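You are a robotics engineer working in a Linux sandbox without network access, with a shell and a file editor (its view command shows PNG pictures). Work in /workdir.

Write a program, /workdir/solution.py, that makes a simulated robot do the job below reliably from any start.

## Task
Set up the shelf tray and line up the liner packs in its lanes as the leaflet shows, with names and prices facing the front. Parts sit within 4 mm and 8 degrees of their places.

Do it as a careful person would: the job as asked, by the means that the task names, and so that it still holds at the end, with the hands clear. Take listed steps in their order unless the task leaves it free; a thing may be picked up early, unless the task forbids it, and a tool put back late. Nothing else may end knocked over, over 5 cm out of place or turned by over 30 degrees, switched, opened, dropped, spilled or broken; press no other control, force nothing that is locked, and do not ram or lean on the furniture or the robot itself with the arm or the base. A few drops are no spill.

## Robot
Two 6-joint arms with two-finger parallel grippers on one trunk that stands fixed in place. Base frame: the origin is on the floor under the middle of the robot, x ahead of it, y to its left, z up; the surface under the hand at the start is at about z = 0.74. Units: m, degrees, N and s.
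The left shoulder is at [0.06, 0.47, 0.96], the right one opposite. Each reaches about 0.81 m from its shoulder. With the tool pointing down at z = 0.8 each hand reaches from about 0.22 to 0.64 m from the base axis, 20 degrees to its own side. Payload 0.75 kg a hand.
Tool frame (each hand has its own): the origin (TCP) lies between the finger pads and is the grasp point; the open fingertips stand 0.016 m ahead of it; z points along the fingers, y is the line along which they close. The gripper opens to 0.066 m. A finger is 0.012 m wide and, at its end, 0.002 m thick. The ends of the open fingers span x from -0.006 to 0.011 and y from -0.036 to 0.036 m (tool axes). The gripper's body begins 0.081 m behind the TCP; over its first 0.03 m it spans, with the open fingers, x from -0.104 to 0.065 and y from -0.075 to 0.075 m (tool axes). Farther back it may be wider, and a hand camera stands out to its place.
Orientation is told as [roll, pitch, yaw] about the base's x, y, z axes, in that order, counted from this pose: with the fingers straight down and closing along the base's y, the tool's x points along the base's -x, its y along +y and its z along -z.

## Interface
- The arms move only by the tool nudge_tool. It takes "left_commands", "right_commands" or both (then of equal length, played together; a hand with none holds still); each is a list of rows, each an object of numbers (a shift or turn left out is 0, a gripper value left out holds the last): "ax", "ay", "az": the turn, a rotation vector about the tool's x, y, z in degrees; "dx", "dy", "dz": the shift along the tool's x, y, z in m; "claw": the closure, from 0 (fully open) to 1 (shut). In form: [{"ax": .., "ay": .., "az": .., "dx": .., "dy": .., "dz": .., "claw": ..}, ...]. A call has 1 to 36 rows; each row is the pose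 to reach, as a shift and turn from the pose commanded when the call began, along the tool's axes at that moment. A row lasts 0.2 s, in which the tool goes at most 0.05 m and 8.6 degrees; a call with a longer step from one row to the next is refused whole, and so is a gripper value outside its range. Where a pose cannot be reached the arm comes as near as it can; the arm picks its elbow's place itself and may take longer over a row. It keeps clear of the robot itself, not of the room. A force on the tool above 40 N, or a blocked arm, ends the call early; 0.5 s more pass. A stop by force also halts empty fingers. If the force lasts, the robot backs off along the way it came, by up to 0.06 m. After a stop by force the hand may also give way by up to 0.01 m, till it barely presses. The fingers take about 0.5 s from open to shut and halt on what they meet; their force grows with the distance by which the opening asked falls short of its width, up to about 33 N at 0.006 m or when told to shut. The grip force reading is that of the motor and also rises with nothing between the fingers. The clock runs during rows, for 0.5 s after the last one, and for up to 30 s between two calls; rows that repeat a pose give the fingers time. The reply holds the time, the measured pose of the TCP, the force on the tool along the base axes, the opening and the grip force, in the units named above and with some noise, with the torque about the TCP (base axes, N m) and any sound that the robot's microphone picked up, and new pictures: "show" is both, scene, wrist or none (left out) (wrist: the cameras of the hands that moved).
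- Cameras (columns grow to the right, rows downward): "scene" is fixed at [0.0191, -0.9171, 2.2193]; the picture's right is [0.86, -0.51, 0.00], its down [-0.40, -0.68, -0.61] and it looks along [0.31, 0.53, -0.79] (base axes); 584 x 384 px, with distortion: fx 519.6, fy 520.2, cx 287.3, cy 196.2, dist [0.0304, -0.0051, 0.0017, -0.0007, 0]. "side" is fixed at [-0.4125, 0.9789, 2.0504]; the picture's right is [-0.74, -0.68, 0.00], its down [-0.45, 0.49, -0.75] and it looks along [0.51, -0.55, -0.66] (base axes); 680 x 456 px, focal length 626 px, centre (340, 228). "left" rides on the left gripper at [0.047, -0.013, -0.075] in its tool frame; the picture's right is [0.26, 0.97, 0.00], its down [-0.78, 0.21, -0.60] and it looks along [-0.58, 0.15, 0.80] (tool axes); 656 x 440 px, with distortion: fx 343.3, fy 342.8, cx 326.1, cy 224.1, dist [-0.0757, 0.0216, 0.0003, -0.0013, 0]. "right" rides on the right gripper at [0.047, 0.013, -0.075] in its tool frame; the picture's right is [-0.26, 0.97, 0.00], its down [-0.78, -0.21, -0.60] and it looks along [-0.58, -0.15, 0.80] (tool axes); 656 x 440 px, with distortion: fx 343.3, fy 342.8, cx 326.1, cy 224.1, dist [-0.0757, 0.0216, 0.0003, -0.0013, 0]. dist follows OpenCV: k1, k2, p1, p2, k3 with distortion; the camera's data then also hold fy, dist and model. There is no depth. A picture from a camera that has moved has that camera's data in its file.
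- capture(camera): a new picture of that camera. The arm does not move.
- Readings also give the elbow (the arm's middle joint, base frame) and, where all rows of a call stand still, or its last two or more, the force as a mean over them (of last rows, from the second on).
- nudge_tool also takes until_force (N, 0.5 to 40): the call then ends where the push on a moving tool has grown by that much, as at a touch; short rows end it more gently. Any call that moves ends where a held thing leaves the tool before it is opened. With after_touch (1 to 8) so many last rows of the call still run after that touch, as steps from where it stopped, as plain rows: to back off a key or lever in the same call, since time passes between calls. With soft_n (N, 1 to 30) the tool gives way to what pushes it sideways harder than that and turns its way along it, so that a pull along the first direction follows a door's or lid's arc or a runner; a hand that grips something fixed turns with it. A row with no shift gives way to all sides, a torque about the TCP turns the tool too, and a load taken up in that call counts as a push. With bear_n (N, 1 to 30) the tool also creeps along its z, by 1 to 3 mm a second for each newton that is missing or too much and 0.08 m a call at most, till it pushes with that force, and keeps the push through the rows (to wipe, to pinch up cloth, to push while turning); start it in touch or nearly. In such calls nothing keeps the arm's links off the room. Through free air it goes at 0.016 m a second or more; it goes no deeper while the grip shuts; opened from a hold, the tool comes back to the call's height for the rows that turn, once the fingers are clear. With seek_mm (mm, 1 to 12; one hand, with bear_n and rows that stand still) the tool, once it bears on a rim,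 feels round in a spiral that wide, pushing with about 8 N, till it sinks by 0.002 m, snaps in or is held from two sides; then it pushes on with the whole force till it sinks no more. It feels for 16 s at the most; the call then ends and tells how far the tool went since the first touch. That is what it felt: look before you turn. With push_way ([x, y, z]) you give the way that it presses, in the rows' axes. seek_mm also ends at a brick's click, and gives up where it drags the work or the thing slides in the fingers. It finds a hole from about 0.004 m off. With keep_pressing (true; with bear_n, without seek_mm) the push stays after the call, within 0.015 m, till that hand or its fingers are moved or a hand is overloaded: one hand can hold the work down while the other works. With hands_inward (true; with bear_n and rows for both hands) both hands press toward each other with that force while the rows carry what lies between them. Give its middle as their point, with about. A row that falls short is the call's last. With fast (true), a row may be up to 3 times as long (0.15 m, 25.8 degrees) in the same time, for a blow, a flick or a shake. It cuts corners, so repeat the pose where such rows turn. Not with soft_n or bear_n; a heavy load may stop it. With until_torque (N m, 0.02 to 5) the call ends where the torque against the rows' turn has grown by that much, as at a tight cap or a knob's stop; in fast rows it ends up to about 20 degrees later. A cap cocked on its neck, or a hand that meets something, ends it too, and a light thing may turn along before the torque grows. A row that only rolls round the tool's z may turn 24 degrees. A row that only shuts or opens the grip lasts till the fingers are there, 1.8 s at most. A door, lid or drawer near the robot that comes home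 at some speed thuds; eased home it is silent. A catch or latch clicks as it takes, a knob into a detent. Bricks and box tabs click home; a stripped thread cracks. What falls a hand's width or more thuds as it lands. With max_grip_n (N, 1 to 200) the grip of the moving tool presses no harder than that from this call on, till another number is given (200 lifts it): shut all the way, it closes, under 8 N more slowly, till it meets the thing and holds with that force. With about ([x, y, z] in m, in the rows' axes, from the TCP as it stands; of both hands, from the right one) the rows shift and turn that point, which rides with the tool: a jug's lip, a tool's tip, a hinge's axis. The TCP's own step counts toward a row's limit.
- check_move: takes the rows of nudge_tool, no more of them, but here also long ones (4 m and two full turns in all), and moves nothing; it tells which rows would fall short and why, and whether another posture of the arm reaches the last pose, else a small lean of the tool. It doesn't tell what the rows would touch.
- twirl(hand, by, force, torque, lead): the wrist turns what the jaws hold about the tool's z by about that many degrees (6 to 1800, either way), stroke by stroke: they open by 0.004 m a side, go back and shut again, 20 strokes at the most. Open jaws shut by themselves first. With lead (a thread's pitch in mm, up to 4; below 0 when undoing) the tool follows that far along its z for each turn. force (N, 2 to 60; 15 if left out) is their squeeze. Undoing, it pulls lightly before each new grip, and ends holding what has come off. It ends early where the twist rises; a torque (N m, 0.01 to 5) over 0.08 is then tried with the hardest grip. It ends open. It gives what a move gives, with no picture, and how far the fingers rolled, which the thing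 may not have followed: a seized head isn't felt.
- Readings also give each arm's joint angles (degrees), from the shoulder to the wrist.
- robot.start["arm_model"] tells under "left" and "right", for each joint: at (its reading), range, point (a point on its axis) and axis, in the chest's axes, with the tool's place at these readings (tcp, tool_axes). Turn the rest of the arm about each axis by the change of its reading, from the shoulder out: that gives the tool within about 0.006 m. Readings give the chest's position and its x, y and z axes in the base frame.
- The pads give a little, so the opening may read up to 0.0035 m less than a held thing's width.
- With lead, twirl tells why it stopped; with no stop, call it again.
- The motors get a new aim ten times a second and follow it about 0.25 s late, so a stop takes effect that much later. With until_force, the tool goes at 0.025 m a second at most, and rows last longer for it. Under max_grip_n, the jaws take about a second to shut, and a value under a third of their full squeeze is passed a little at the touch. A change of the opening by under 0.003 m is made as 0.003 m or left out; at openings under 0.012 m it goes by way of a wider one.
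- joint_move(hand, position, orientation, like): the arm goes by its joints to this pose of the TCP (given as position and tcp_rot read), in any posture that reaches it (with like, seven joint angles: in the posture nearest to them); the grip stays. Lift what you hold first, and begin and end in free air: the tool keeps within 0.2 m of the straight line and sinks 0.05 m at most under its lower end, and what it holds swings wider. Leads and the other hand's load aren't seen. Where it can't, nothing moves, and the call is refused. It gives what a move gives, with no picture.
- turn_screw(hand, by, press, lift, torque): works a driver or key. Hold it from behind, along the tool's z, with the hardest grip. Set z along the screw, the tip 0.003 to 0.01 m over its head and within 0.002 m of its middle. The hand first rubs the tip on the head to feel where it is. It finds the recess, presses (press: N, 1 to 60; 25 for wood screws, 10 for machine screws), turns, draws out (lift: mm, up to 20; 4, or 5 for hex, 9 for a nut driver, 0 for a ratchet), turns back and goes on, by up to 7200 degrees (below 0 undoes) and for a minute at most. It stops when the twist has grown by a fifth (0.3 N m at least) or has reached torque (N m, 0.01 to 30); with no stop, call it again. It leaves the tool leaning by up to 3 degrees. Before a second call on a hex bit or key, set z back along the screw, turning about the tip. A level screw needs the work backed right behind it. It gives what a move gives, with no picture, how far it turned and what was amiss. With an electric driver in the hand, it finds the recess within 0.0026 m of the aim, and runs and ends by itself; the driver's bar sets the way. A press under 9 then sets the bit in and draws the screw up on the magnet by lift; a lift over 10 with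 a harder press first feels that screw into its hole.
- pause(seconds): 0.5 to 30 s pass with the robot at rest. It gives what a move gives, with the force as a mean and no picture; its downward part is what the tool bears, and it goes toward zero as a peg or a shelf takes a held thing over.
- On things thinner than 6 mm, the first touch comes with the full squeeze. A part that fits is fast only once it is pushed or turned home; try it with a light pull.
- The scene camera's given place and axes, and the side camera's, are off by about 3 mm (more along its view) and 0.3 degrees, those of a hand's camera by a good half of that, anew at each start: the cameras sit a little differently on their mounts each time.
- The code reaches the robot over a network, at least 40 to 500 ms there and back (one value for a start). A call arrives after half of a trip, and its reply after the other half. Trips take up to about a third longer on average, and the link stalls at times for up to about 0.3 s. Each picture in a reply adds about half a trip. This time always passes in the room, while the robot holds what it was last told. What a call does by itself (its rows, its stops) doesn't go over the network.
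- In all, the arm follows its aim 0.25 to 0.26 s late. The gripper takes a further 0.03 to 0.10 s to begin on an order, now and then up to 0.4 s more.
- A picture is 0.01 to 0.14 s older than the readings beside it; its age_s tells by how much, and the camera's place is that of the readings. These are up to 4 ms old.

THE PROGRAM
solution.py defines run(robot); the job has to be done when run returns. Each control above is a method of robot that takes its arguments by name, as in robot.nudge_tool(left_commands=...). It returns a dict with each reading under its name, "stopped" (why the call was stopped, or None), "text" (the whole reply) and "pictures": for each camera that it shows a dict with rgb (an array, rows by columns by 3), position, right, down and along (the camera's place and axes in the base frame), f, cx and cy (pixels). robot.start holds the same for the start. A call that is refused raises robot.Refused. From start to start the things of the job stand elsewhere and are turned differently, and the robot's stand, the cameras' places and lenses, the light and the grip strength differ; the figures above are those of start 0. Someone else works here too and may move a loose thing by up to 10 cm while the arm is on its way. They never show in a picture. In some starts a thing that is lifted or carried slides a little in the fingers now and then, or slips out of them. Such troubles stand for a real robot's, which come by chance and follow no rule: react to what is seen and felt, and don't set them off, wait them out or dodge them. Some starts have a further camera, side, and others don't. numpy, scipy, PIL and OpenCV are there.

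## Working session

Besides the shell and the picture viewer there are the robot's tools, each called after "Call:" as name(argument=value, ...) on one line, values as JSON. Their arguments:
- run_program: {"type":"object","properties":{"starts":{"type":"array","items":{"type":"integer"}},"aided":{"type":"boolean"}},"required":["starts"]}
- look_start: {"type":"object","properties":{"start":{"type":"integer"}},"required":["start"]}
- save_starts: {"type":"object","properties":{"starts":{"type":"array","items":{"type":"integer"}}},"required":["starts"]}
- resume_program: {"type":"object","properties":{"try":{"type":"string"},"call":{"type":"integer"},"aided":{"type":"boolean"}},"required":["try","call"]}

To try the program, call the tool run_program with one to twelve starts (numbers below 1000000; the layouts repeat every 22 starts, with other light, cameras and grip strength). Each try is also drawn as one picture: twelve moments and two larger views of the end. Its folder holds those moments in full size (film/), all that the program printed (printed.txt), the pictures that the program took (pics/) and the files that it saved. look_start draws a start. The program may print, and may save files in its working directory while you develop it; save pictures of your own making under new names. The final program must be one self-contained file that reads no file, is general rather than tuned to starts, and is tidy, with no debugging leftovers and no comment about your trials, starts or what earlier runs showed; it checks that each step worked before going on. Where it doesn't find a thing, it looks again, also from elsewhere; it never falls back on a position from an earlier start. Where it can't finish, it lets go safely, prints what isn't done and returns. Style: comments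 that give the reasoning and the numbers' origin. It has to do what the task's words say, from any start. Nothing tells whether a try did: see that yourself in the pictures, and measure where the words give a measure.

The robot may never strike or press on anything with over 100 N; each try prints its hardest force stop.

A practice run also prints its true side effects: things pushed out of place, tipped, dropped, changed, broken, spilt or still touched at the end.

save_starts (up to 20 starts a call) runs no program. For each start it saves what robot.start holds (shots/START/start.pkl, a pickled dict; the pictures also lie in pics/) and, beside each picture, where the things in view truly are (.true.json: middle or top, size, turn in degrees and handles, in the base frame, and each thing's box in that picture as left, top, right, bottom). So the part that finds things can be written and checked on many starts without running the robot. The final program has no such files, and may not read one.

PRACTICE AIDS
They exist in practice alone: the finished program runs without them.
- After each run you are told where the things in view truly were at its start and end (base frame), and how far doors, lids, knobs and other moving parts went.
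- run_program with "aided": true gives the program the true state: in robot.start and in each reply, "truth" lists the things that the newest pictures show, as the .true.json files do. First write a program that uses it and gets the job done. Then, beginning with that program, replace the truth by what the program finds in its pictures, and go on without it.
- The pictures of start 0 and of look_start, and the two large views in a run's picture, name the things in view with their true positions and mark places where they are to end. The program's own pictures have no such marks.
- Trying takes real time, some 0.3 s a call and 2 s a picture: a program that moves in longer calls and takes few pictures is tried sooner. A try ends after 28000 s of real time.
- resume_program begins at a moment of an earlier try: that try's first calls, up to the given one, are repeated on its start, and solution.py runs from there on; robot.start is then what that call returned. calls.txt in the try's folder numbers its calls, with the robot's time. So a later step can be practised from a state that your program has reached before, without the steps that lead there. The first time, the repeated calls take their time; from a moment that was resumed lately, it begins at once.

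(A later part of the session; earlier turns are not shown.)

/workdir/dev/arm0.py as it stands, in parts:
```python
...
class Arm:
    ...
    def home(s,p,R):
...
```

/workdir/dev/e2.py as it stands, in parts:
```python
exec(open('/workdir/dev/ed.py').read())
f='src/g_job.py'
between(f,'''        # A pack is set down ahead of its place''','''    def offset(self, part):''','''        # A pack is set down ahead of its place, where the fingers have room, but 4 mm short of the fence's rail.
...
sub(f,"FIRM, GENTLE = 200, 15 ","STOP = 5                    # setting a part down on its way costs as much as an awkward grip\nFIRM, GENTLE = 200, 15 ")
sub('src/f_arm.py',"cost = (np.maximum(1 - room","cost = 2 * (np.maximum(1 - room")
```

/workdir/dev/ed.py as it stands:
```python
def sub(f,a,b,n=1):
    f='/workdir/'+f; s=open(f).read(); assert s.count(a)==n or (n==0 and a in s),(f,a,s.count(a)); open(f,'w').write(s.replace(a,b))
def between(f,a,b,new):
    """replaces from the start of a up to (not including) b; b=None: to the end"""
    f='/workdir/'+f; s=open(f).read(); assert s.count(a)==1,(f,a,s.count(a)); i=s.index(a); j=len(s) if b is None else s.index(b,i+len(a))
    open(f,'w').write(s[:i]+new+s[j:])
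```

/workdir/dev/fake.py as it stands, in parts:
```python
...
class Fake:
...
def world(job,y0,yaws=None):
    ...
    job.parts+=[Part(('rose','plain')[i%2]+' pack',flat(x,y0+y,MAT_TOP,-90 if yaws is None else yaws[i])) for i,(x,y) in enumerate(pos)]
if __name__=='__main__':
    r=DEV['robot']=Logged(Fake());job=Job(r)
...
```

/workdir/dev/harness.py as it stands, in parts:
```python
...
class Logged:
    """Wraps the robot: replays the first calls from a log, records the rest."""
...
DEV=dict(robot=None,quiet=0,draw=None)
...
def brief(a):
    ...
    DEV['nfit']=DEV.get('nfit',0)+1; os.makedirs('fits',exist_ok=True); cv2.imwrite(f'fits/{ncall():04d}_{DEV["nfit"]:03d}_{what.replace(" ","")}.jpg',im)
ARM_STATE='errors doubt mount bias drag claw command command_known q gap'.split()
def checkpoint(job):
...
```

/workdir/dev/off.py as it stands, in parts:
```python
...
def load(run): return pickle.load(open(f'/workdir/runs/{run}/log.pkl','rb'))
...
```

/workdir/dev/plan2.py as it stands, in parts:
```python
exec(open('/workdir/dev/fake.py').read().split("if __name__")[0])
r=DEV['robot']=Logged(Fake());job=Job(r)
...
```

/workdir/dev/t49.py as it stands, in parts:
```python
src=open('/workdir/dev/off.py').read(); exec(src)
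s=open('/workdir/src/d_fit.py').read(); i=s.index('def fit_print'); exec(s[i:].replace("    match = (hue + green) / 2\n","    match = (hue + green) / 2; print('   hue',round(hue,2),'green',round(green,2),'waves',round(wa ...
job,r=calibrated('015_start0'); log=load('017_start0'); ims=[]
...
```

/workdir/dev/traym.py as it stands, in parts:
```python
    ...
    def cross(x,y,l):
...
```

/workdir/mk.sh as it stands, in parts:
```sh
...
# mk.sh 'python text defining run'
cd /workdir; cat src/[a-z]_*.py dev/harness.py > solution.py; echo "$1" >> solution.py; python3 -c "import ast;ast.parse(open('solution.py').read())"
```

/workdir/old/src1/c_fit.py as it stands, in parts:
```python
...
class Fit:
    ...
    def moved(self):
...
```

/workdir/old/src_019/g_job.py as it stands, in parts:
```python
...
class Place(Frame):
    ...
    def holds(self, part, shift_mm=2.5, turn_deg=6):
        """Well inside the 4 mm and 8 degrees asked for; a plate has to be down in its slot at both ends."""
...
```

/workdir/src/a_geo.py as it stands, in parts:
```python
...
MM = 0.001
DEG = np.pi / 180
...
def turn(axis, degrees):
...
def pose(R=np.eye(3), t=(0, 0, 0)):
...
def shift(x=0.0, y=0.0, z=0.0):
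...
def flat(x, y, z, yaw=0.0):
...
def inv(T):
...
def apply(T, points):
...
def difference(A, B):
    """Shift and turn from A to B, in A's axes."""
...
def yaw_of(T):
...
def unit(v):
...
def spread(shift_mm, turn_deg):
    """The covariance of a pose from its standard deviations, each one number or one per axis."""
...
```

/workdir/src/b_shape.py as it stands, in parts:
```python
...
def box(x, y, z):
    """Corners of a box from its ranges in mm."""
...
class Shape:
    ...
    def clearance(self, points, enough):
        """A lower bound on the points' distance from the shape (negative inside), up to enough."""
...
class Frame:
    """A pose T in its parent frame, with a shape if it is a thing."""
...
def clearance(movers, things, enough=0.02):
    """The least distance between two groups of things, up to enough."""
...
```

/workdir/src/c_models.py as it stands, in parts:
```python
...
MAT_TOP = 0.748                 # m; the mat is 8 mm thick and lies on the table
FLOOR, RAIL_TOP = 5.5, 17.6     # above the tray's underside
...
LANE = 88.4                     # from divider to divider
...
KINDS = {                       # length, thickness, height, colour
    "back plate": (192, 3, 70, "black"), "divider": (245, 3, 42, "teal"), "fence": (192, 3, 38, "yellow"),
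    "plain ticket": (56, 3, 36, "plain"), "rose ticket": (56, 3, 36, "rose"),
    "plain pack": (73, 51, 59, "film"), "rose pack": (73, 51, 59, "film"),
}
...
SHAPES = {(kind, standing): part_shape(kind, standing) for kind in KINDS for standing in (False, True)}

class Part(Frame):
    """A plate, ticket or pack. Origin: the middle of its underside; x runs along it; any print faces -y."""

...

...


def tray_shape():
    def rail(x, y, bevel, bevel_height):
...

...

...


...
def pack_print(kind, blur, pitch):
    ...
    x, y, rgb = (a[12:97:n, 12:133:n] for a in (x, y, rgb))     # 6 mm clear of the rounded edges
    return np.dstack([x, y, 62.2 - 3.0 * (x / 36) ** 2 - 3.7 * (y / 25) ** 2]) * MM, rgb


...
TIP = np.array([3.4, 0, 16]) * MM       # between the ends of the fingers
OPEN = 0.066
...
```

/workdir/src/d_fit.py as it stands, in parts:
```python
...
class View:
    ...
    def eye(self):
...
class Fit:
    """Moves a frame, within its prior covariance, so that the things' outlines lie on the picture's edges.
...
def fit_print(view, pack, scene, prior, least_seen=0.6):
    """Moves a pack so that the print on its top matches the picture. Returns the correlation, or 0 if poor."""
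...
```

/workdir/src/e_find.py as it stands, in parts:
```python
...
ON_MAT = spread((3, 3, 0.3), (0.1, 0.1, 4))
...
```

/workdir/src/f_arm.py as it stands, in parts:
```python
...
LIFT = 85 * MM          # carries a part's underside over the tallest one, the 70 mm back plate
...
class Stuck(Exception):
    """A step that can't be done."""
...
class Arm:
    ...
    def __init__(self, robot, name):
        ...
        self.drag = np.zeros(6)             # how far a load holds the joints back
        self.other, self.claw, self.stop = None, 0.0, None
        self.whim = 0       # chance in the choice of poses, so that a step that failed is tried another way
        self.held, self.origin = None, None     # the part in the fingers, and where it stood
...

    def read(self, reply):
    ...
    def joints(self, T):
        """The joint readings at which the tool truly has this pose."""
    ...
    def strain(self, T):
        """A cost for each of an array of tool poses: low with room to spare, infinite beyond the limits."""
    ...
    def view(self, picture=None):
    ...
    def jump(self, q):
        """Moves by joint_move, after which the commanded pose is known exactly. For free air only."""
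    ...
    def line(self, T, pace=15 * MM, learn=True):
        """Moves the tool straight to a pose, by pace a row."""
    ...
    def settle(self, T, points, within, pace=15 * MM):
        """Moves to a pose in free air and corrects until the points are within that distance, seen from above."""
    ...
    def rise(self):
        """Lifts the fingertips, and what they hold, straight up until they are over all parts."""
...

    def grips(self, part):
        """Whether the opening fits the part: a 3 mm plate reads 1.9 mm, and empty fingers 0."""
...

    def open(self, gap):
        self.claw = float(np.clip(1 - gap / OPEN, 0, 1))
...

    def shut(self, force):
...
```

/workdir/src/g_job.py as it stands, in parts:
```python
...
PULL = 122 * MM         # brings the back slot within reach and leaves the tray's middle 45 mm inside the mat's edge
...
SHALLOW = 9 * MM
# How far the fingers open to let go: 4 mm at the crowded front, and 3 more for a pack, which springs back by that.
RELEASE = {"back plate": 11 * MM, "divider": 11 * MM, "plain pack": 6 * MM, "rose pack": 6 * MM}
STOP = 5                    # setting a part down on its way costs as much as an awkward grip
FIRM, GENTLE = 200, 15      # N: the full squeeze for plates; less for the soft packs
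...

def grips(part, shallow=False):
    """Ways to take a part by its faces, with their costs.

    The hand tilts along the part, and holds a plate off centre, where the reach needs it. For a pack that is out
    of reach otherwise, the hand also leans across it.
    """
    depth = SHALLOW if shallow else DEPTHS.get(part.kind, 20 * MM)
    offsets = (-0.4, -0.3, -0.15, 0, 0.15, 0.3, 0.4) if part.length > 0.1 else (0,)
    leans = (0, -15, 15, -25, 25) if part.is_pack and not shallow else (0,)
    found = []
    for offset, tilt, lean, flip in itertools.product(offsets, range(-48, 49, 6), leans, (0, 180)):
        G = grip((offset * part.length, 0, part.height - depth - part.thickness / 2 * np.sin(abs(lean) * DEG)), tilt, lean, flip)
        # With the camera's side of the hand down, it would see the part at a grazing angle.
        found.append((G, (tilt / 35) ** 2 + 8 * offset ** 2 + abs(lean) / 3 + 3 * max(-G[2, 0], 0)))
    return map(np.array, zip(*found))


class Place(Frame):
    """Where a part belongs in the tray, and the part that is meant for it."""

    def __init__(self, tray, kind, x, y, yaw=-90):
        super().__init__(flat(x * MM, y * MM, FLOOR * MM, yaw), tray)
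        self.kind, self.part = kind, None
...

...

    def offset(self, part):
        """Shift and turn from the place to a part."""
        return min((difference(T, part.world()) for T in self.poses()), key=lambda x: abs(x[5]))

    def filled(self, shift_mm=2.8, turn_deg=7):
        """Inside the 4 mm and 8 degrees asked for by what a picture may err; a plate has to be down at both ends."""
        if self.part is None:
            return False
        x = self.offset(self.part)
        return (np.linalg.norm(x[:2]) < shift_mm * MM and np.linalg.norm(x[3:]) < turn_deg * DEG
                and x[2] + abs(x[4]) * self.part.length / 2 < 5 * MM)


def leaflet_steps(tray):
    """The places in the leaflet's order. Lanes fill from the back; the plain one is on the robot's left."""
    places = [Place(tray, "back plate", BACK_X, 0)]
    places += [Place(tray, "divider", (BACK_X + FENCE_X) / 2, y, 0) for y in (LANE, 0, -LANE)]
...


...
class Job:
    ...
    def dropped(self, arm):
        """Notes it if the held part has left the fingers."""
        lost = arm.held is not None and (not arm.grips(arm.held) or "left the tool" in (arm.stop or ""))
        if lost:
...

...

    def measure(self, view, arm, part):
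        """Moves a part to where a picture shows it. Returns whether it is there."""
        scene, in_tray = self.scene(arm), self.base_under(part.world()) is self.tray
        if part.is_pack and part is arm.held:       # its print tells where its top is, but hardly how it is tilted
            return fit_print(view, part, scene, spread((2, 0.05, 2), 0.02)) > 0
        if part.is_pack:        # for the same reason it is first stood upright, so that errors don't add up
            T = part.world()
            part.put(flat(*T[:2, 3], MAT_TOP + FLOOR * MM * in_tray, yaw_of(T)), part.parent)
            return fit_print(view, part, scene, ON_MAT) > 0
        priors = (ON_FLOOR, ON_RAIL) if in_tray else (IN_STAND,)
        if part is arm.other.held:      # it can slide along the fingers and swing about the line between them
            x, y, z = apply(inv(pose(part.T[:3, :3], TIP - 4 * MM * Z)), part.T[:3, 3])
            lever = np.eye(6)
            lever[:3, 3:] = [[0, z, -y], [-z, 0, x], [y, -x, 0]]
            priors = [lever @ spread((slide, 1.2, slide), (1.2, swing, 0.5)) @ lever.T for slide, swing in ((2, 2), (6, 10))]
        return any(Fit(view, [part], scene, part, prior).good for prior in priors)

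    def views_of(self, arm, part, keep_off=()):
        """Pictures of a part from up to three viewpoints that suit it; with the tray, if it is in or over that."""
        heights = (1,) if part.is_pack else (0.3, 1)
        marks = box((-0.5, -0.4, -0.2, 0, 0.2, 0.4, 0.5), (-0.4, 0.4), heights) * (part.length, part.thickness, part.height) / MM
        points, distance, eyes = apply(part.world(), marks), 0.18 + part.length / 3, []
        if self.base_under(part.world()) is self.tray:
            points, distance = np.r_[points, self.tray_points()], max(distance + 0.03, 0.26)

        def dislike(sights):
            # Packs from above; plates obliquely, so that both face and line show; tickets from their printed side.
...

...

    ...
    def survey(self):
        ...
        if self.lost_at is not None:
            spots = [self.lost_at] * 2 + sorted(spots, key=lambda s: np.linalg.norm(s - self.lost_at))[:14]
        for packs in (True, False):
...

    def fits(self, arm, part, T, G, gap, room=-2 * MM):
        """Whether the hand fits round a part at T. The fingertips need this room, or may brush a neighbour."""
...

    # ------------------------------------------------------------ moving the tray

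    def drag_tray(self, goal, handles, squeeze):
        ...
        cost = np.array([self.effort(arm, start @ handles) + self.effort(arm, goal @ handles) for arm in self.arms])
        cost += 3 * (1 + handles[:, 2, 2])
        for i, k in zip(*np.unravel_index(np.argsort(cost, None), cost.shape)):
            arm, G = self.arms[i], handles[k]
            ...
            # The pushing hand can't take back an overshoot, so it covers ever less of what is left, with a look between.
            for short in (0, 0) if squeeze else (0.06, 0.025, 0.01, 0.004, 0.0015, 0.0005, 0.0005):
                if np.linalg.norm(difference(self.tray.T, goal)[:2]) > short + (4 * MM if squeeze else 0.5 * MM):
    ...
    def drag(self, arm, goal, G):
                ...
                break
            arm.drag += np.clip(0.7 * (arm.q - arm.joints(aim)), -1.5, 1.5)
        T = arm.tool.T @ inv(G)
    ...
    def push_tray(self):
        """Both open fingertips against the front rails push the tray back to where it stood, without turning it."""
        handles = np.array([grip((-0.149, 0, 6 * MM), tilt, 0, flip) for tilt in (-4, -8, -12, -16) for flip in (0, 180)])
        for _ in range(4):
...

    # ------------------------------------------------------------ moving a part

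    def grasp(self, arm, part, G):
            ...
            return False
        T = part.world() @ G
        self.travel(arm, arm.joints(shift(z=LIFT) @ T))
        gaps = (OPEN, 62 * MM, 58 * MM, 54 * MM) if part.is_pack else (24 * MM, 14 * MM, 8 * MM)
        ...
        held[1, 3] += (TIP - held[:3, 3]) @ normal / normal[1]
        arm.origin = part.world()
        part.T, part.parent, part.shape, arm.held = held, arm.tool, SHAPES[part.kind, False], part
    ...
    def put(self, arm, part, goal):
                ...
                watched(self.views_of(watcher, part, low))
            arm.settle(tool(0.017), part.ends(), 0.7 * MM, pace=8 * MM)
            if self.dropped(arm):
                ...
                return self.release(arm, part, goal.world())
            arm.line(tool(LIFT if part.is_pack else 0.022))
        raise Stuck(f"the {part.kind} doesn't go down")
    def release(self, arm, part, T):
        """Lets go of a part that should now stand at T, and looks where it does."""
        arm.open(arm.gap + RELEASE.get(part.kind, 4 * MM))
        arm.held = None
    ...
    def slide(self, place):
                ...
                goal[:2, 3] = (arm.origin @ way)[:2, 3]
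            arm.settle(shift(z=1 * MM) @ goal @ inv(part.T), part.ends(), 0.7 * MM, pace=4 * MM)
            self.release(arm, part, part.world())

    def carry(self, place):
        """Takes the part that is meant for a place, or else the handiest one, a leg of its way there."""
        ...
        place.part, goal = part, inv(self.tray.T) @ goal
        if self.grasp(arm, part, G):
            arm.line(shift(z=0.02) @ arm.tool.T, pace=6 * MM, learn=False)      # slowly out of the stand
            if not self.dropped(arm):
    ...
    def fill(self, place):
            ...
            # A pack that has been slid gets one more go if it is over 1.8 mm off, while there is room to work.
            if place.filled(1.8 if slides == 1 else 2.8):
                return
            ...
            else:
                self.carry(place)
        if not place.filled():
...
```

```bash
cd /workdir; ls dev; cat dev/t53.py dev/t54.py 2>/dev/null || find . -name "t5[345].py"
```

```text
arm0.py
ba.pkl
ba.py
base.py
cal.pkl
cal009.pkl
e1.py
e2.py
ed.py
ef.py
fake.py
geo.py
grab.py
harness.py
kin.py
mounts.pkl
moves.py
off.py
pics.py
plan1.py
plan2.py
t1.py
t10.py
t11.py
t12.py
t13.py
t14.py
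t15.py
t16.py
t17.py
t18.pkl
t18.py
t19.py
t2.py
t20.py
t21.py
t22.py
t23.py
t24.py
t25.py
t26.py
t27.py
t28.py
t29.py
t3.py
t30.py
t31.py
t32.py
t33.py
t34.py
t35.py
t36.py
t37.py
t38.py
t4.py
t40.py
t41.py
t42.py
t43.py
t44.py
t45.py
t46.py
t47.py
t48.py
t49.py
t5.py
t50.py
t51.py
t52.py
t53.py
t54.py
t55.py
t6.py
t7.py
t8.py
t9.py
tl.py
traym.py
vz.py
x_body.txt
exec(open('/workdir/dev/off.py').read())
np.set_printoptions(precision=1)
rows=[]
for run in sys.argv[1:]:
    log=load(run);M=meas(run)
    for i,m in enumerate(M):
        if m['part'] is None or not m['ok'] or m['by']!='check': continue
        kind,T,tag,_=m['before']['parts'][m['part']]
        if tag!='tray' or 'pack' not in kind or not (M[i-1]['ok'] and M[i-1]['part'] is None): continue
        tr=log[m['call']][2]['truth']; tray=next((t for t in tr if 'tray' in t['name']),None)
        if not tray: continue
        c=apply(m['T'],.0295*Z); t=min([t for t in tr if 'pack' in t['name']],key=lambda t:np.linalg.norm(t['centre']-c))
        e=(c-m['tray'][:3,3]-(np.array(t['centre'])-tray['centre']))[:2]/MM
        a=m['before']['arms'][m['arm']]; s=1-2*m['arm']; eye=(true_pose(s,a['q'],a['errors'])@a['mount'])[:3,3]
        sight=apply(m['T'],.06*Z)-eye; rel=apply(inv(m['tray']),c)/MM
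        rows.append([int(run.split('start')[1]),m['call'],m['arm'],'rose' in kind,*rel[:2],*(sight[:2]/-sight[2]),-sight[2]/MM,*e,(m['tray'][2,3]-MAT_TOP)/MM,(m['T'][2,3]-m['tray'][2,3])/MM-5.5])
R=np.array(rows,float); pickle.dump(R,open('/tmp/R.pkl','wb'))
for r in R[::3]: print(r)
for a in(0,1):
  for ro in(0,1):
    k=(R[:,2]==a)&(R[:,3]==ro)
    if k.any(): print('arm',a,'rose',ro,k.sum(),'mean',R[k,9:11].mean(0),'sd',R[k,9:11].std(0),'slope',R[k,6:8].mean(0))
np.set_printoptions(precision=2)
for j in(0,1):
    A=np.c_[np.ones(len(R)),R[:,6+j],R[:,3]];x=np.linalg.lstsq(A,R[:,9+j],rcond=None)[0];print('axis',j,'const,slope,rose',x,'resid',(R[:,9+j]-A@x).std())
for s in np.unique(R[:,0]): k=R[:,0]==s;print(s,R[k,9:11].mean(0),R[k,9:11].std(0))
exec(open('/workdir/dev/off.py').read())
np.set_printoptions(precision=1)
for run in sys.argv[1:]:
    log=load(run);M=meas(run);print(run)
    for i,m in enumerate(M):
        if m['part'] is None: continue
        kind,T,tag,_=m['before']['parts'][m['part']]
        if tag not in(0,1) or 'pack' in kind: continue
        a=m['before']['arms'][tag];T0=true_pose(1-2*tag,a['q'],a['errors'])@T
        P=min([p for pl in leaflet_steps(Frame(m['tray'])) for p in pl.poses()],key=lambda p:np.linalg.norm(difference(p,m['T'])*(1,1,.2,.01,.01,.1)))
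        tr=log[m['call']][2]['truth']; tray=next((t for t in tr if 'tray' in t['name']),None)
        c=apply(m['T'],KINDS[kind][2]*MM/2*Z); t=min(tr,key=lambda t:np.linalg.norm(t['centre']-c))
        e=P[:3,:3].T@(c-m['tray'][:3,3]+m['tray'][2,3]*Z-(np.array(t['centre'])-np.r_[tray['centre'][:2],0]))/MM if tray else ''
        print(' ',m['call'],kind,'LR'[tag],'q3 %.0f'%a['q'][2],m['ok'],'before',mmdeg(difference(P,T0)),'after',mmdeg(difference(P,m['T'])),'est-true',e)
```

```bash
cd /workdir; cp -r src old/src_022; python3 dev/t53.py 022_start2 022_start3 022_start4 022_start5 022_start6 022_start1 2>&1 | tail -14
```

```text
[  6.  349.    0.    0.   96.8  44.    0.2   0.  226.7   1.8   0.    0.1  -0.1]
[  1.  313.    0.    0.   87.2  43.4   0.4   0.1 226.6   0.6  -0.6   0.3  -0. ]
[  1.  373.    0.    0.   37.2  43.2   0.3   0.1 227.5   0.6  -1.2  -0.    0.2]
arm 0 rose 0 70 mean [ 0.4 -1. ] sd [0.7 0.5] slope [0.1 0. ]
arm 0 rose 1 44 mean [ 0.4 -1.8] sd [0.6 0.4] slope [ 0.2 -0.2]
arm 1 rose 1 12 mean [ 0.4 -1.6] sd [0.6 0.3] slope [ 0.2 -0. ]
axis 0 const,slope,rose [ 0.1   1.89 -0.05] resid 0.514595481330617
axis 1 const,slope,rose [-1.02 -0.11 -0.72] resid 0.4497428781339919
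1.0 [ 0.78 -0.87] [0.14 0.31]
2.0 [ 0.29 -1.43] [0.74 0.61]
3.0 [ 0.31 -1.31] [0.55 0.6 ]
4.0 [ 0.46 -1.45] [0.66 0.46]
5.0 [ 0.28 -1.37] [0.53 0.49]
6.0 [ 0.96 -0.56] [0.54 0.41]
```

```bash
cd /workdir; cat > /tmp/e1.py <<'E'
import sys; sys.path.insert(0,'/workdir/dev')
from ed import *
C='src/c_models.py'; G='src/g_job.py'; A='src/f_arm.py'; D='src/d_fit.py'
between(C,'class Part(Frame):','def tray_shape():','''# The ways in which a pack can rest: upright, on its back, on its front, upside down and on either end.
RESTS = [turn(X, 0), turn(X, -90), turn(X, 90), turn(X, 180), turn(Y, 90), turn(Y, -90)]


class Part(Frame):
    """A plate, ticket or pack. Origin: the middle of its underside; x runs along it; any print faces -y."""

    def __init__(self, kind, T, standing=True):
        super().__init__(T, None, SHAPES[kind, standing])
        self.kind, self.is_pack = kind, kind.endswith("pack")
        self.length, self.thickness, self.height = self.size = np.array(KINDS[kind][:3]) * MM

    def ends(self):
        """The ends of its underside, in its parent's frame."""
        return apply(self.T, box((-0.5, 0.5), (0,), (0,)) * self.length / MM)

    def middle(self):
        return apply(self.world(), self.height / 2 * Z)

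    def rest(self):
        """Which of the RESTS it is nearest to."""
        return int(np.argmax([R[2] @ self.world()[2, :3] for R in RESTS]))

    def resting(self, T, rest):
        """Its pose when it rests in one of these ways with its middle over the level pose T."""
        return T @ pose(RESTS[rest], np.abs(RESTS[rest][2]) @ self.size / 2 * Z) @ shift(z=-self.height / 2)

    def level(self, z):
        """Sets it squarely on ground at that height, so that the errors of one fit after another don't add up."""
        yaw = yaw_of(self.world()[:3, :3] @ RESTS[self.rest()].T)
        self.put(self.resting(flat(*self.middle()[:2], z, yaw), self.rest()), self.parent)

    def span(self, G):
        """Its size between the fingers of a tool at G."""
        return self.size[np.abs(G[:3, 1]).argmax()]


''')
between(G,'def grips(part, shallow=False):','class Place(Frame):','''def grips(part, shallow=False):
    """Ways to take a part by its faces, with their costs.

    The hand tilts along the part, and holds a plate off centre, where the reach needs it. For a pack that is out
    of reach otherwise, the hand also leans across it. A fallen pack is taken near its middle, from any side and
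    across either of the two sizes that the hand spans, so that tilting the hand rolls it over.
    """
    if part.rest():
        found = [shift(z=part.height / 2) @ pose(R) @ grip((0, 0, 0), tilt, 0, flip) @ shift(z=-8 * MM)
                 for R, tilt, flip in itertools.product(RESTS[:2], range(0, 360, 5), (0, 180))]
        return np.array(found), np.zeros(len(found))
    depth = SHALLOW if shallow else DEPTHS.get(part.kind, 20 * MM)
    offsets = (-0.4, -0.3, -0.15, 0, 0.15, 0.3, 0.4) if part.length > 0.1 else (0,)
    leans = (0, -15, 15, -25, 25) if part.is_pack and not shallow else (0,)
    found = []
    for offset, tilt, lean, flip in itertools.product(offsets, range(-60, 61, 6), leans, (0, 180)):
        height = part.height - depth - part.thickness / 2 * np.sin(abs(lean) * DEG)
        found.append((grip((offset * part.length, 0, height), tilt, lean, flip), 8 * offset ** 2 + abs(lean) / 4))
    return map(np.array, zip(*found))


''')
between(G,'    def offset(self, part):','def leaflet_steps','''    def offset(self, part):
        """Shift and turn from the place to a part, at the height of its middle."""
        up = shift(z=part.height / 2)
        return min((difference(T @ up, part.world() @ up) for T in self.poses()), key=lambda x: abs(x[5]))

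    def filled(self, shift_mm=None, turn_deg=7):
        """Inside the 4 mm and 8 degrees asked for by what a picture may err; a plate has to be down at both ends."""
        if self.part is None:
            return False
        x = self.offset(self.part)
        shift_mm = shift_mm or (2.6 if self.part.is_pack else 3.2)      # a slot lets a plate lean 2 mm aside
        return (np.linalg.norm(x[:2]) < shift_mm * MM and np.linalg.norm(x[3:]) < turn_deg * DEG
                and x[2] + abs(x[4]) * self.part.length / 2 < 5 * MM)


''')
between(G,'    def measure(self, view, arm, part):','    def views_of(','''    def measure(self, view, arm, part):
        """Moves a part to where a picture shows it. Returns whether it is there."""
        scene, in_tray = self.scene(arm), self.base_under(part.world()) is self.tray
        if part.is_pack and part is arm.held:       # its print tells where its top is, but hardly how it is tilted
            return fit_print(view, part, scene, spread((2, 0.05, 2), 0.02)) > 0
        if part is arm.other.held:
            return self.measure_held(view, scene, part)
        part.level(MAT_TOP + FLOOR * MM * in_tray)
        if part.is_pack:
            return fit_print(view, part, scene, ON_MAT) > 0
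        return any(Fit(view, [part], scene, part, prior).good for prior in ((ON_FLOOR, ON_RAIL) if in_tray else (IN_STAND,)))

    def measure_held(self, view, scene, plate):
        """A held plate can slide along the fingers and swing about the line between them."""
        for k in range(4):
            x, y, z = apply(inv(pose(plate.T[:3, :3], TIP - 4 * MM * Z)), plate.T[:3, 3])
            lever = np.eye(6)
            lever[:3, 3:] = [[0, z, -y], [-z, 0, x], [y, -x, 0]]
            fits = (Fit(view, [plate], scene, plate, lever @ spread((slide, 1.2, slide), (1.2, swing, 0.5)) @ lever.T)
                    for slide, swing in ((2, 2), (6, 10)))
            fit = next((fit for fit in fits if fit.good), None)
            if fit is None or np.linalg.norm(fit.moved[:3]) < 2 * MM:       # else the prior may have held it back
                break
        return k > 0 or fit is not None

''')
between(G,'    def fits(self, arm','    # ------------------------------------------------------------ moving the tray','''    def blockers(self, hand, part, T, room=-2 * MM):
        """What is in the way of a hand round a part at T. The fingertips need this room, or may brush a neighbour."""
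        found = [thing for thing in self.things(but=part) if clearance(hand[:2], [thing], 2 * MM) <= room
                 or clearance(hand[2:4], [thing], 4 * MM) < 4 * MM or clearance(hand[4:], [thing], 6 * MM) < 6 * MM]
        return found + [part] * int(clearance(hand[4:], [Frame(T, None, part.shape)], 6 * MM) < 6 * MM)

    def hand_at(self, arm, part, T, G):
        """The hand round a part at T, with the least opening that will do; one that leans opens wide."""
        return arm.hand(T @ G, OPEN if abs((T @ G)[2, 1]) > 0.2 else part.span(G) + 3 * MM)

    def effort(self, arm, tools):
        """The cost of working at these tool poses, with the lift from there. An upright hand is best."""
        tilt = np.arccos(np.clip(-tools[..., 2, 2], -1, 1)) / DEG
        grazing = np.maximum(-tools[..., 2, 0], 0)      # with its side of the hand down, the camera sees little
        cost = arm.strain(tools) + arm.strain(shift(z=LIFT) @ tools) + (tilt / 50) ** 2 + 1.5 * grazing
        return np.where(tilt < 66, cost, np.inf)

    def free(self, part, poses, room, keep_off=()):
        """Those of the poses in which a part would have that much room round it."""
        others = [p for p in self.parts if p is not part] + list(keep_off)
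        return [T for T in poses if clearance([Frame(T, None, part.shape)], others) > room]

    def spots(self, pack, rests=(0,), keep_off=()):
        """Free places for a pack on the near left of the mat, where no stands are."""
        grid = itertools.product((-120, -65, -10), range(170, 391, 55), range(0, 360, 90), rests)
        poses = [pack.resting(self.mat.world() @ flat(x * MM, y * MM, 0, yaw), rest) for x, y, yaw, rest in grid]
        return self.free(pack, poses, 14 * MM, keep_off)

    def route(self, part, place, movable):
        """Plans a part's way to its place, with the stops where it may be set down to be taken anew."""
        if part.rest():     # a fallen pack is first stood up on the mat, if need be by way of an end
            return self.plan(part, self.spots(part), self.spots(part, {4, 5, part.rest()}), movable)
        if part.is_pack:
            lanes = [self.tray.T @ flat(-70 * MM, y * MM, FLOOR * MM, -90) for y in (LANE / 2, -LANE / 2)]
            stops = self.free(part, lanes, 5 * MM) + self.spots(part)
        else:
            slots = [T for p in self.places if p is not place and KINDS[p.kind][0] == KINDS[part.kind][0] for T in p.poses()]
            stops = self.free(part, slots, 1 * MM)
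        return self.plan(part, place.poses(place.entry), stops, movable)

    def plan(self, part, goals, stops, movable):
        """The first leg of the cheapest way to a goal, over at most two stops: (cost, arm, grip, destination).

        Movable packs may be in the hand's way at the start, at the cost of setting them aside.
        """
        G, cost = grips(part)
        poses = [part.world()] + goals + stops
        effort = np.array([[self.effort(arm, T @ G) + cost / 2 for arm in self.arms] for T in poses])
        checked = set()
        while True:
            # The cost of going on from each pose with no further leg, with one and with two.
            onward = [np.r_[np.inf, np.zeros(len(goals)), np.full(len(stops), np.inf)]]
            for _ in range(2):
                by_grip = (effort + onward[-1][:, None, None]).min(0)
                onward.append(np.minimum(onward[-1], np.r_[np.inf, (effort[1:] + by_grip).min((1, 2)) + STOP]))
            legs, a = [], 0
            while not 0 < a <= len(goals):
                total = effort[a] + effort + onward.pop()[:, None, None]
                b, i, k = np.unravel_index(total.argmin(), total.shape)
                if total[b, i, k] == np.inf:
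                    return np.inf, None, None, None
                legs.append((total[b, i, k], a, b, i, k))
                a = b
            # Room for the hand takes long to check, so that is only done along the best way, till one holds.
            new = {(p, k) for _, a, b, _, k in legs for p in (a, b)} - checked
            if not new:
                total, _, b, i, k = legs[0]
                return total, self.arms[i], G[k], poses[b]
            checked |= new
            for p, k in new:
                found = self.blockers(self.hand_at(self.arms[0], part, poses[p], G[k]), part, poses[p])
                effort[p, :, k] += sum(ASIDE if p == 0 and thing in movable else np.inf for thing in found)

    def next_leg(self, place):
        """The next move toward filling a place: (part, arm, grip, destination). A pack in the way goes first."""
        loose = [p for p in self.parts if p not in [other.part for other in self.places]]
        choice = [place.part] if place.part else [p for p in loose if p.kind == place.kind]
        if not choice:
            self.survey()
            raise Stuck(f"no {place.kind} is to be seen")
        movable, hands = [p for p in loose if p.is_pack], []
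        part, (cost, arm, G, goal) = min(((p, self.route(p, place, movable)) for p in choice), key=lambda o: o[1][0])
        while cost < np.inf:
            hand = self.hand_at(arm, part, part.world(), G)
            found = self.blockers(hand, part, part.world())
            if not found:
                place.part = place.part if hands else part
                return part, arm, G, goal
            hands, movable, part = hands + hand, [p for p in movable if p is not part], found[0]
            cost, arm, G, goal = self.plan(part, self.spots(part, {part.rest()}, hands), [], movable)
        raise Stuck(f"the {place.kind} is out of reach")

''')
sub(G,'STOP = 5                    # setting a part down on its way costs as much as an awkward grip','STOP, ASIDE = 5, 8          # the costs of setting a part down on its way and of moving a neighbour, as for awkward grips')
between(G,'    def carry(self, place):','        if self.grasp(arm, part, G):\n            arm.line(shift(z=0.02)','''    def carry(self, part, arm, G, goal):
        """Picks a part up and sets it down at a pose."""
        goal = inv(self.tray.T) @ goal
''')
sub(G,'                self.carry(place)','                self.carry(*self.next_leg(place))')
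sub(G,'        cost += 3 * (1 + handles[:, 2, 2])\n','')
between(G,'        T = part.world() @ G\n        self.travel(arm, arm.joints(shift(z=LIFT) @ T))','        arm.origin = part.world()','''        T, span = part.world() @ G, part.span(G)
        self.travel(arm, arm.joints(shift(z=LIFT) @ T))
        gaps = np.linspace(OPEN, span + 3 * MM, 4) if part.is_pack else (24 * MM, 14 * MM, 8 * MM)
        gap = next((gap for gap in gaps if not self.blockers(arm.hand(T, gap), part, part.world(), 1.5 * MM)), gaps[-1])
        arm.open(gap)
        top = apply(part.world(), part.shape.corners)[:, 2].max()
        there = arm.settle(shift(z=top + 10 * MM - apply(T, TIP)[2]) @ T, TIP[None], np.clip((gap - span) / 4, 1 * MM, 2 * MM))
        if there and part.is_pack and not part.rest() and T[2, 0] > -0.5:       # unless the camera's view is grazing
            there = self.measure(arm.view(), arm, part) and np.linalg.norm(difference(T, part.world() @ G)[:3]) < 5 * MM
        there = there and arm.settle(T, TIP[None], 1.5 * MM, pace=8 * MM)
        held = inv(arm.tool.T) @ part.world()
        if there:
            arm.shut(GENTLE if part.is_pack else FIRM)
        if not (there and arm.grips(span)):
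            arm.open(gap)
            arm.rise()
            return False
        # The fingers turn the part's faces square to them and centre it, but tip a pack by only a fifth of their lean.
        face = np.abs(G[:3, 1]).argmax()
        normal = unit(G[face, :3] * (0.8, 1, 0.8))
        held = shift(*TIP) @ pose(turn(np.cross(held[:3, face], normal), 1 / DEG)) @ shift(*-TIP) @ held
        held[1, 3] += (TIP - apply(held, part.height / 2 * Z)) @ normal / normal[1]
''')
sub(G,'not arm.grips(arm.held) or','not arm.grips(arm.held.span(inv(arm.held.T))) or')
between(A,'    def grips(self, part):','    def open(','''    def grips(self, span):
        """Whether the opening fits a part of that size: a 3 mm plate reads 1.9 mm, and empty fingers 0."""
        return max(span - 9 * MM, 0.8 * MM) < self.gap < span + 8 * MM

''')
# putting down
between(G,'            arm.settle(tool(0.017), part.ends(), 0.7 * MM, pace=8 * MM)','            arm.line(tool(LIFT if part.is_pack else 0.022))','''            # A plate that has missed its slot twice is aimed a little to either side.
            aside = shift(*goal.world()[:3, 1] * (0, 0, 1.2, -1.2, 0, 0)[attempt] * MM)
            arm.settle(aside @ tool(0.017), part.ends(), 0.7 * MM, pace=8 * MM)
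            if self.dropped(arm):
                return
            arm.line(aside @ tool(-PRESS.get(part.kind, 4 * MM)), pace=4 * MM, learn=False)
            if self.dropped(arm):
                return
            if not part.is_pack:
                watched([watcher.view()])
            # On a rail a plate would stand 12 mm high, and beside one 6 mm to the side.
            miss = arm.miss(tool(0), part.ends())
            if np.abs(miss[:, 2]).max() < 7 * MM and (part.is_pack or np.abs(miss @ goal.world()[:3, 1]).max() < 3 * MM):
                return self.release(arm, part, goal.world())
''')
sub(G,'# How far the fingers open to let go','''# How far below its place a part is aimed; the soft arm presses with about 1 N for each mm.
PRESS = {"back plate": 7 * MM, "divider": 7 * MM, "plain pack": 1.5 * MM, "rose pack": 1.5 * MM}
# How far the fingers open to let go''')
sub(G,'''        arm.open(arm.gap + RELEASE.get(part.kind, 4 * MM))''','''        arm.open(arm.gap + RELEASE.get(part.kind, 4 * MM))''')
# slide with learnt bias
between(G,'            arm.settle(shift(z=1 * MM) @ goal @ inv(part.T)','    def carry(','''            arm.settle(shift(z=1 * MM) @ goal @ shift(*-arm.slip) @ inv(part.T), part.ends(), 0.7 * MM, pace=4 * MM)
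            self.release(arm, part, part.world())
            if place.filled(6):
                arm.slip = np.clip(arm.slip + 0.4 * place.offset(part)[:2], -2 * MM, 2 * MM)

''')
sub(A,"        self.other, self.claw, self.stop = None, 0.0, None\n","        self.slip = np.array([0, -0.8]) * MM    # how far the packs that it slides end from their aim; learnt as it goes\n        self.other, self.claw, self.stop = None, 0.0, None\n")
sub(G,'place.filled(1.8 if slides == 1 else 2.8)','place.filled(1.8 if slides == 1 else None)')
# push
sub(G,'''            arm.drag += np.clip(0.7''','''            aim[2, 3] += np.clip(arm.tool.T[2, 3] - aim[2, 3], -3 * MM, 3 * MM)      # else the fingers bear on the mat
            arm.drag += np.clip(0.7''')
sub(G,'(0.06, 0.025, 0.01, 0.004, 0.0015, 0.0005, 0.0005)','(0.06, 0.025, 0.01, 0.004, 0.0015) + (0.0005,) * 8')
between(G,'        handles = np.array([grip((-0.149, 0, 6 * MM)','    # ------------------------------------------------------------ moving a part','''        handles = np.array([grip((-0.149, 0, 8 * MM), tilt, 0, flip) for tilt in (-4, -8, -12, -16) for flip in (0, 180)])
        for near in (4, 4, 4, 10, 25):      # mm; the parts' places go with the tray, so near is good enough
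            if difference(self.home, self.tray.T)[0] > -near * MM:
                return
            self.drag_tray(self.home, handles, squeeze=False)
        raise Stuck("the tray doesn't go back")

''')
sub(G,'key=lambda s: np.linalg.norm(s - self.lost_at))[:14]','key=lambda s: np.linalg.norm(s - self.lost_at))')
sub(C,'''    return np.dstack([x, y, 62.2 - 3.0''','''    return np.dstack([x + (1.0 if kind == "plain pack" else 1.7), y, 63.0 - 3.0''')
sub('dev/harness.py',"ARM_STATE='errors doubt","ARM_STATE='slip errors doubt")
E
python3 /tmp/e1.py; ./mk.sh ''
cat > dev/plan3.py <<'E'
# real layouts with real calibrations: plan3.py starts... ; env MOVE=1 displaces a pack, FALL=1 tumbles one
exec(open('/workdir/dev/fake.py').read().split("if __name__")[0])
import json,glob
def layout(job,s):
    T={}
    for f in sorted(glob.glob(f'/workdir/shots/{s}/pics/*.true.json')):
        for t in json.load(open(f))['things']: T[tuple(t['centre'])]=t
    y0=[t for t in T.values() if 'tray' in t['name']][0]['centre'][1]; world(job,y0)
    job.parts=[p for p in job.parts if not p.is_pack]+[Part(t['name'].replace('liner ',''),flat(*t['centre'][:2],MAT_TOP,t['yaw']+90*0)) for t in T.values() if 'pack' in t['name']]
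    return y0
r=DEV['robot']=Logged(Fake());job=Job(r)
for a in job.arms: a.jump(job.rest(a))
CAL=[pickle.load(open(f,'rb')) for f in sorted(glob.glob('/workdir/runs/02[02]_start*/cal.pkl'))]
V=int(os.environ.get('V',1))
for s in map(int,sys.argv[1:]):
    rng=np.random.default_rng(s); y0=layout(job,s%20); job.tray.T=job.home@shift(-PULL)
    for a,x in zip(job.arms,CAL[s%len(CAL)]): a.errors,a.doubt,a.mount=x
    for pl in job.places: pl.part=None
    packs=[p for p in job.parts if p.is_pack]; note=''; victim=None; T0=time.time(); legs=0; worst=(0,''); fail=False; q3m=99
    if os.environ.get('MOVE') or os.environ.get('FALL'): victim=job.places[4+rng.integers(8)]
    for pl in job.places:
        if pl.kind=='fence': job.tray.T=job.home
        out=[];t0=time.time()
        for hop in range(12):
            try: p,arm,G,dest=job.next_leg(pl)
            except Stuck as e: out.append(f'STUCK {e} '+' '.join(brief(p) for p in job.parts if p.kind==pl.kind and p.parent is None));fail=True;break
            if pl is victim:
                victim=None;T=p.world()
                for _ in range(999):
                    d=rng.uniform(-1,1,2)*(.1 if os.environ.get('MOVE') else .04)
                    U=p.resting(flat(*T[:2,3]+d,MAT_TOP,yaw_of(T)+rng.normal()*20),int(rng.choice([1,1,2,2,3,4,5])) if os.environ.get('FALL') else 0)
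                    m=apply(inv(job.mat.world()),U[:3,3])
                    if np.linalg.norm(d)<.1 and abs(m[0])<.14 and m[1]<.4 and job.free(p,[U],3*MM,[job.tray]): break
                p.put(U);pl.part=None;note=f'trouble {brief(p)} rest {p.rest()}';continue
            q3=min(arm.joints(shift(z=z)@T@G)[2] for T in(p.world(),dest) for z in(0,LIFT)); q3m=min(q3m,q3)
            tl=[np.degrees(np.arccos(-(T@G)[2,2])) for T in(p.world(),dest)]
            out.append(f'{brief(p)}r{p.rest()} {brief(arm)} t{tl[0]:.0f}>{tl[1]:.0f} l{np.degrees(np.arcsin((dest@G)[2,1])):.0f} q{q3:.0f} |');p.put(dest,job.tray if job.base_under(dest) is job.tray else None);legs+=1
            if pl.filled(25):
                p.put(min(pl.poses(),key=lambda T:abs(difference(T,p.world())[5])),job.tray);break
        else: fail=True;out.append('LOOP')
        if V>1 or fail or (V and len(out)>2): print('   ',round(time.time()-t0,1),*out)
        if fail: break
    print(s,'y0',y0,'FAIL' if fail else 'ok','legs',legs,'q3',round(q3m),'cpu',round(time.time()-T0),note,flush=True)
E
V=2 python3 dev/plan3.py 1
```

```text
    0.0 back plate[588,-314,748,0]r0 R t42>42 l-0 q47 |
    0.1 divider[588,-160,748,0]r0 R t12>12 l-0 q54 | divider[436,0,753,0]r0 L t18>18 l-0 q52 |
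    0.0 divider[588,-210,748,0]r0 R t24>24 l-0 q57 |
    0.0 divider[588,-260,748,0]r0 R t0>0 l0 q61 |
    0.3 plain pack[448,270,748,-93]r0 L t24>24 l-0 q50 |
    0.3 plain pack[561,280,748,83]r0 L t12>12 l-0 q57 |
    0.1 plain pack[656,391,748,136]r0 L t12>12 l0 q40 |
    0.2 plain pack[658,165,748,-86]r0 L t28>28 l-14 q42 | plain pack[432,280,748,0]r0 L t0>0 l0 q70 |
    0.5 rose pack[569,384,748,87]r0 L t12>12 l-0 q53 | rose pack[358,-44,753,-90]r0 R t30>30 l0 q56 |
    0.2 rose pack[448,165,748,-96]r0 L t30>30 l-0 q51 |
    0.2 rose pack[553,165,748,-91]r0 L t18>18 l-0 q52 |
    0.1 rose pack[658,270,748,-96]r0 L t19>19 l15 q48 |
    0.0 fence[588,-370,748,0]r0 R t6>8 l6 q49 |
    0.0 plain ticket[418,-310,748,-90]r0 R t24>24 l0 q56 |
    0.0 rose ticket[418,-200,748,-90]r0 R t0>0 l0 q55 |
1 y0 0.0 ok legs 18 q3 40 cpu 2 
```

```bash
cd /workdir; (V=0 python3 dev/plan3.py $(seq 0 59) > /tmp/p0.txt &  MOVE=1 V=0 python3 dev/plan3.py $(seq 100 159) > /tmp/p1.txt; wait); grep -c ok /tmp/p0.txt /tmp/p1.txt; grep -B1 FAIL /tmp/p0.txt /tmp/p1.txt | cut -c1-220; awk '/ok/{print $6}' /tmp/p0.txt | sort -n | uniq -c | tr '\n' ';'
```

```text
/tmp/p0.txt:5
/tmp/p1.txt:5
      3 18;      1 19;      1 20;Traceback (most recent call last):
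  File "/workdir/dev/plan3.py", line 16, in <module>
    rng=np.random.default_rng(s); y0=layout(job,s%20); job.tray.T=job.home@shift(-PULL)
                                     ~~~~~~^^^^^^^^^^
  File "/workdir/dev/plan3.py", line 8, in layout
    y0=[t for t in T.values() if 'tray' in t['name']][0]['centre'][1]; world(job,y0)
       ~~~~~~~~~~~~~~~~~~~~~~~~~~~~~~~~~~~~~~~~~~~~~~^^^
IndexError: list index out of range
Traceback (most recent call last):
  File "/workdir/dev/plan3.py", line 16, in <module>
    rng=np.random.default_rng(s); y0=layout(job,s%20); job.tray.T=job.home@shift(-PULL)
                                     ~~~~~~^^^^^^^^^^
  File "/workdir/dev/plan3.py", line 8, in layout
    y0=[t for t in T.values() if 'tray' in t['name']][0]['centre'][1]; world(job,y0)
       ~~~~~~~~~~~~~~~~~~~~~~~~~~~~~~~~~~~~~~~~~~~~~~^^^
IndexError: list index out of range
```

```bash
cd /workdir; sed -i "s/    y0=\[t for t in T.values() if 'tray' in t\['name'\]\]\[0\]\['centre'\]\[1\]; world(job,y0)/    y0=round(max(t['centre'][1] for t in T.values() if 'ticket' in t['name'])+.2,2); world(job,y0); assert sum('pack' in t['name'] for t in T.values())==8/" dev/plan3.py; (V=0 python3 dev/plan3.py $(seq 0 59) > /tmp/p0.txt &  MOVE=1 V=0 python3 dev/plan3.py $(seq 100 159) > /tmp/p1.txt; wait); grep -c ok /tmp/p0.txt /tmp/p1.txt; grep -B1 FAIL /tmp/p0.txt /tmp/p1.txt | cut -c1-220; awk '/ok/{print $6}' /tmp/p0.txt | sort -n | uniq -c | tr '\n' ';'
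```

```text
/tmp/p0.txt:60
/tmp/p1.txt:59
/tmp/p1.txt-    0.7 rose pack[678,226,748,-104]r0 L t28>28 l-24 q48 | STUCK the plain pack is out of reach plain pack[658,115,748,-86]
/tmp/p1.txt:131 y0 -0.05 FAIL legs 8 q3 46 cpu 2 trouble rose pack[678,226,748,-104] rest 0
     24 18;     30 19;      6 20;
```

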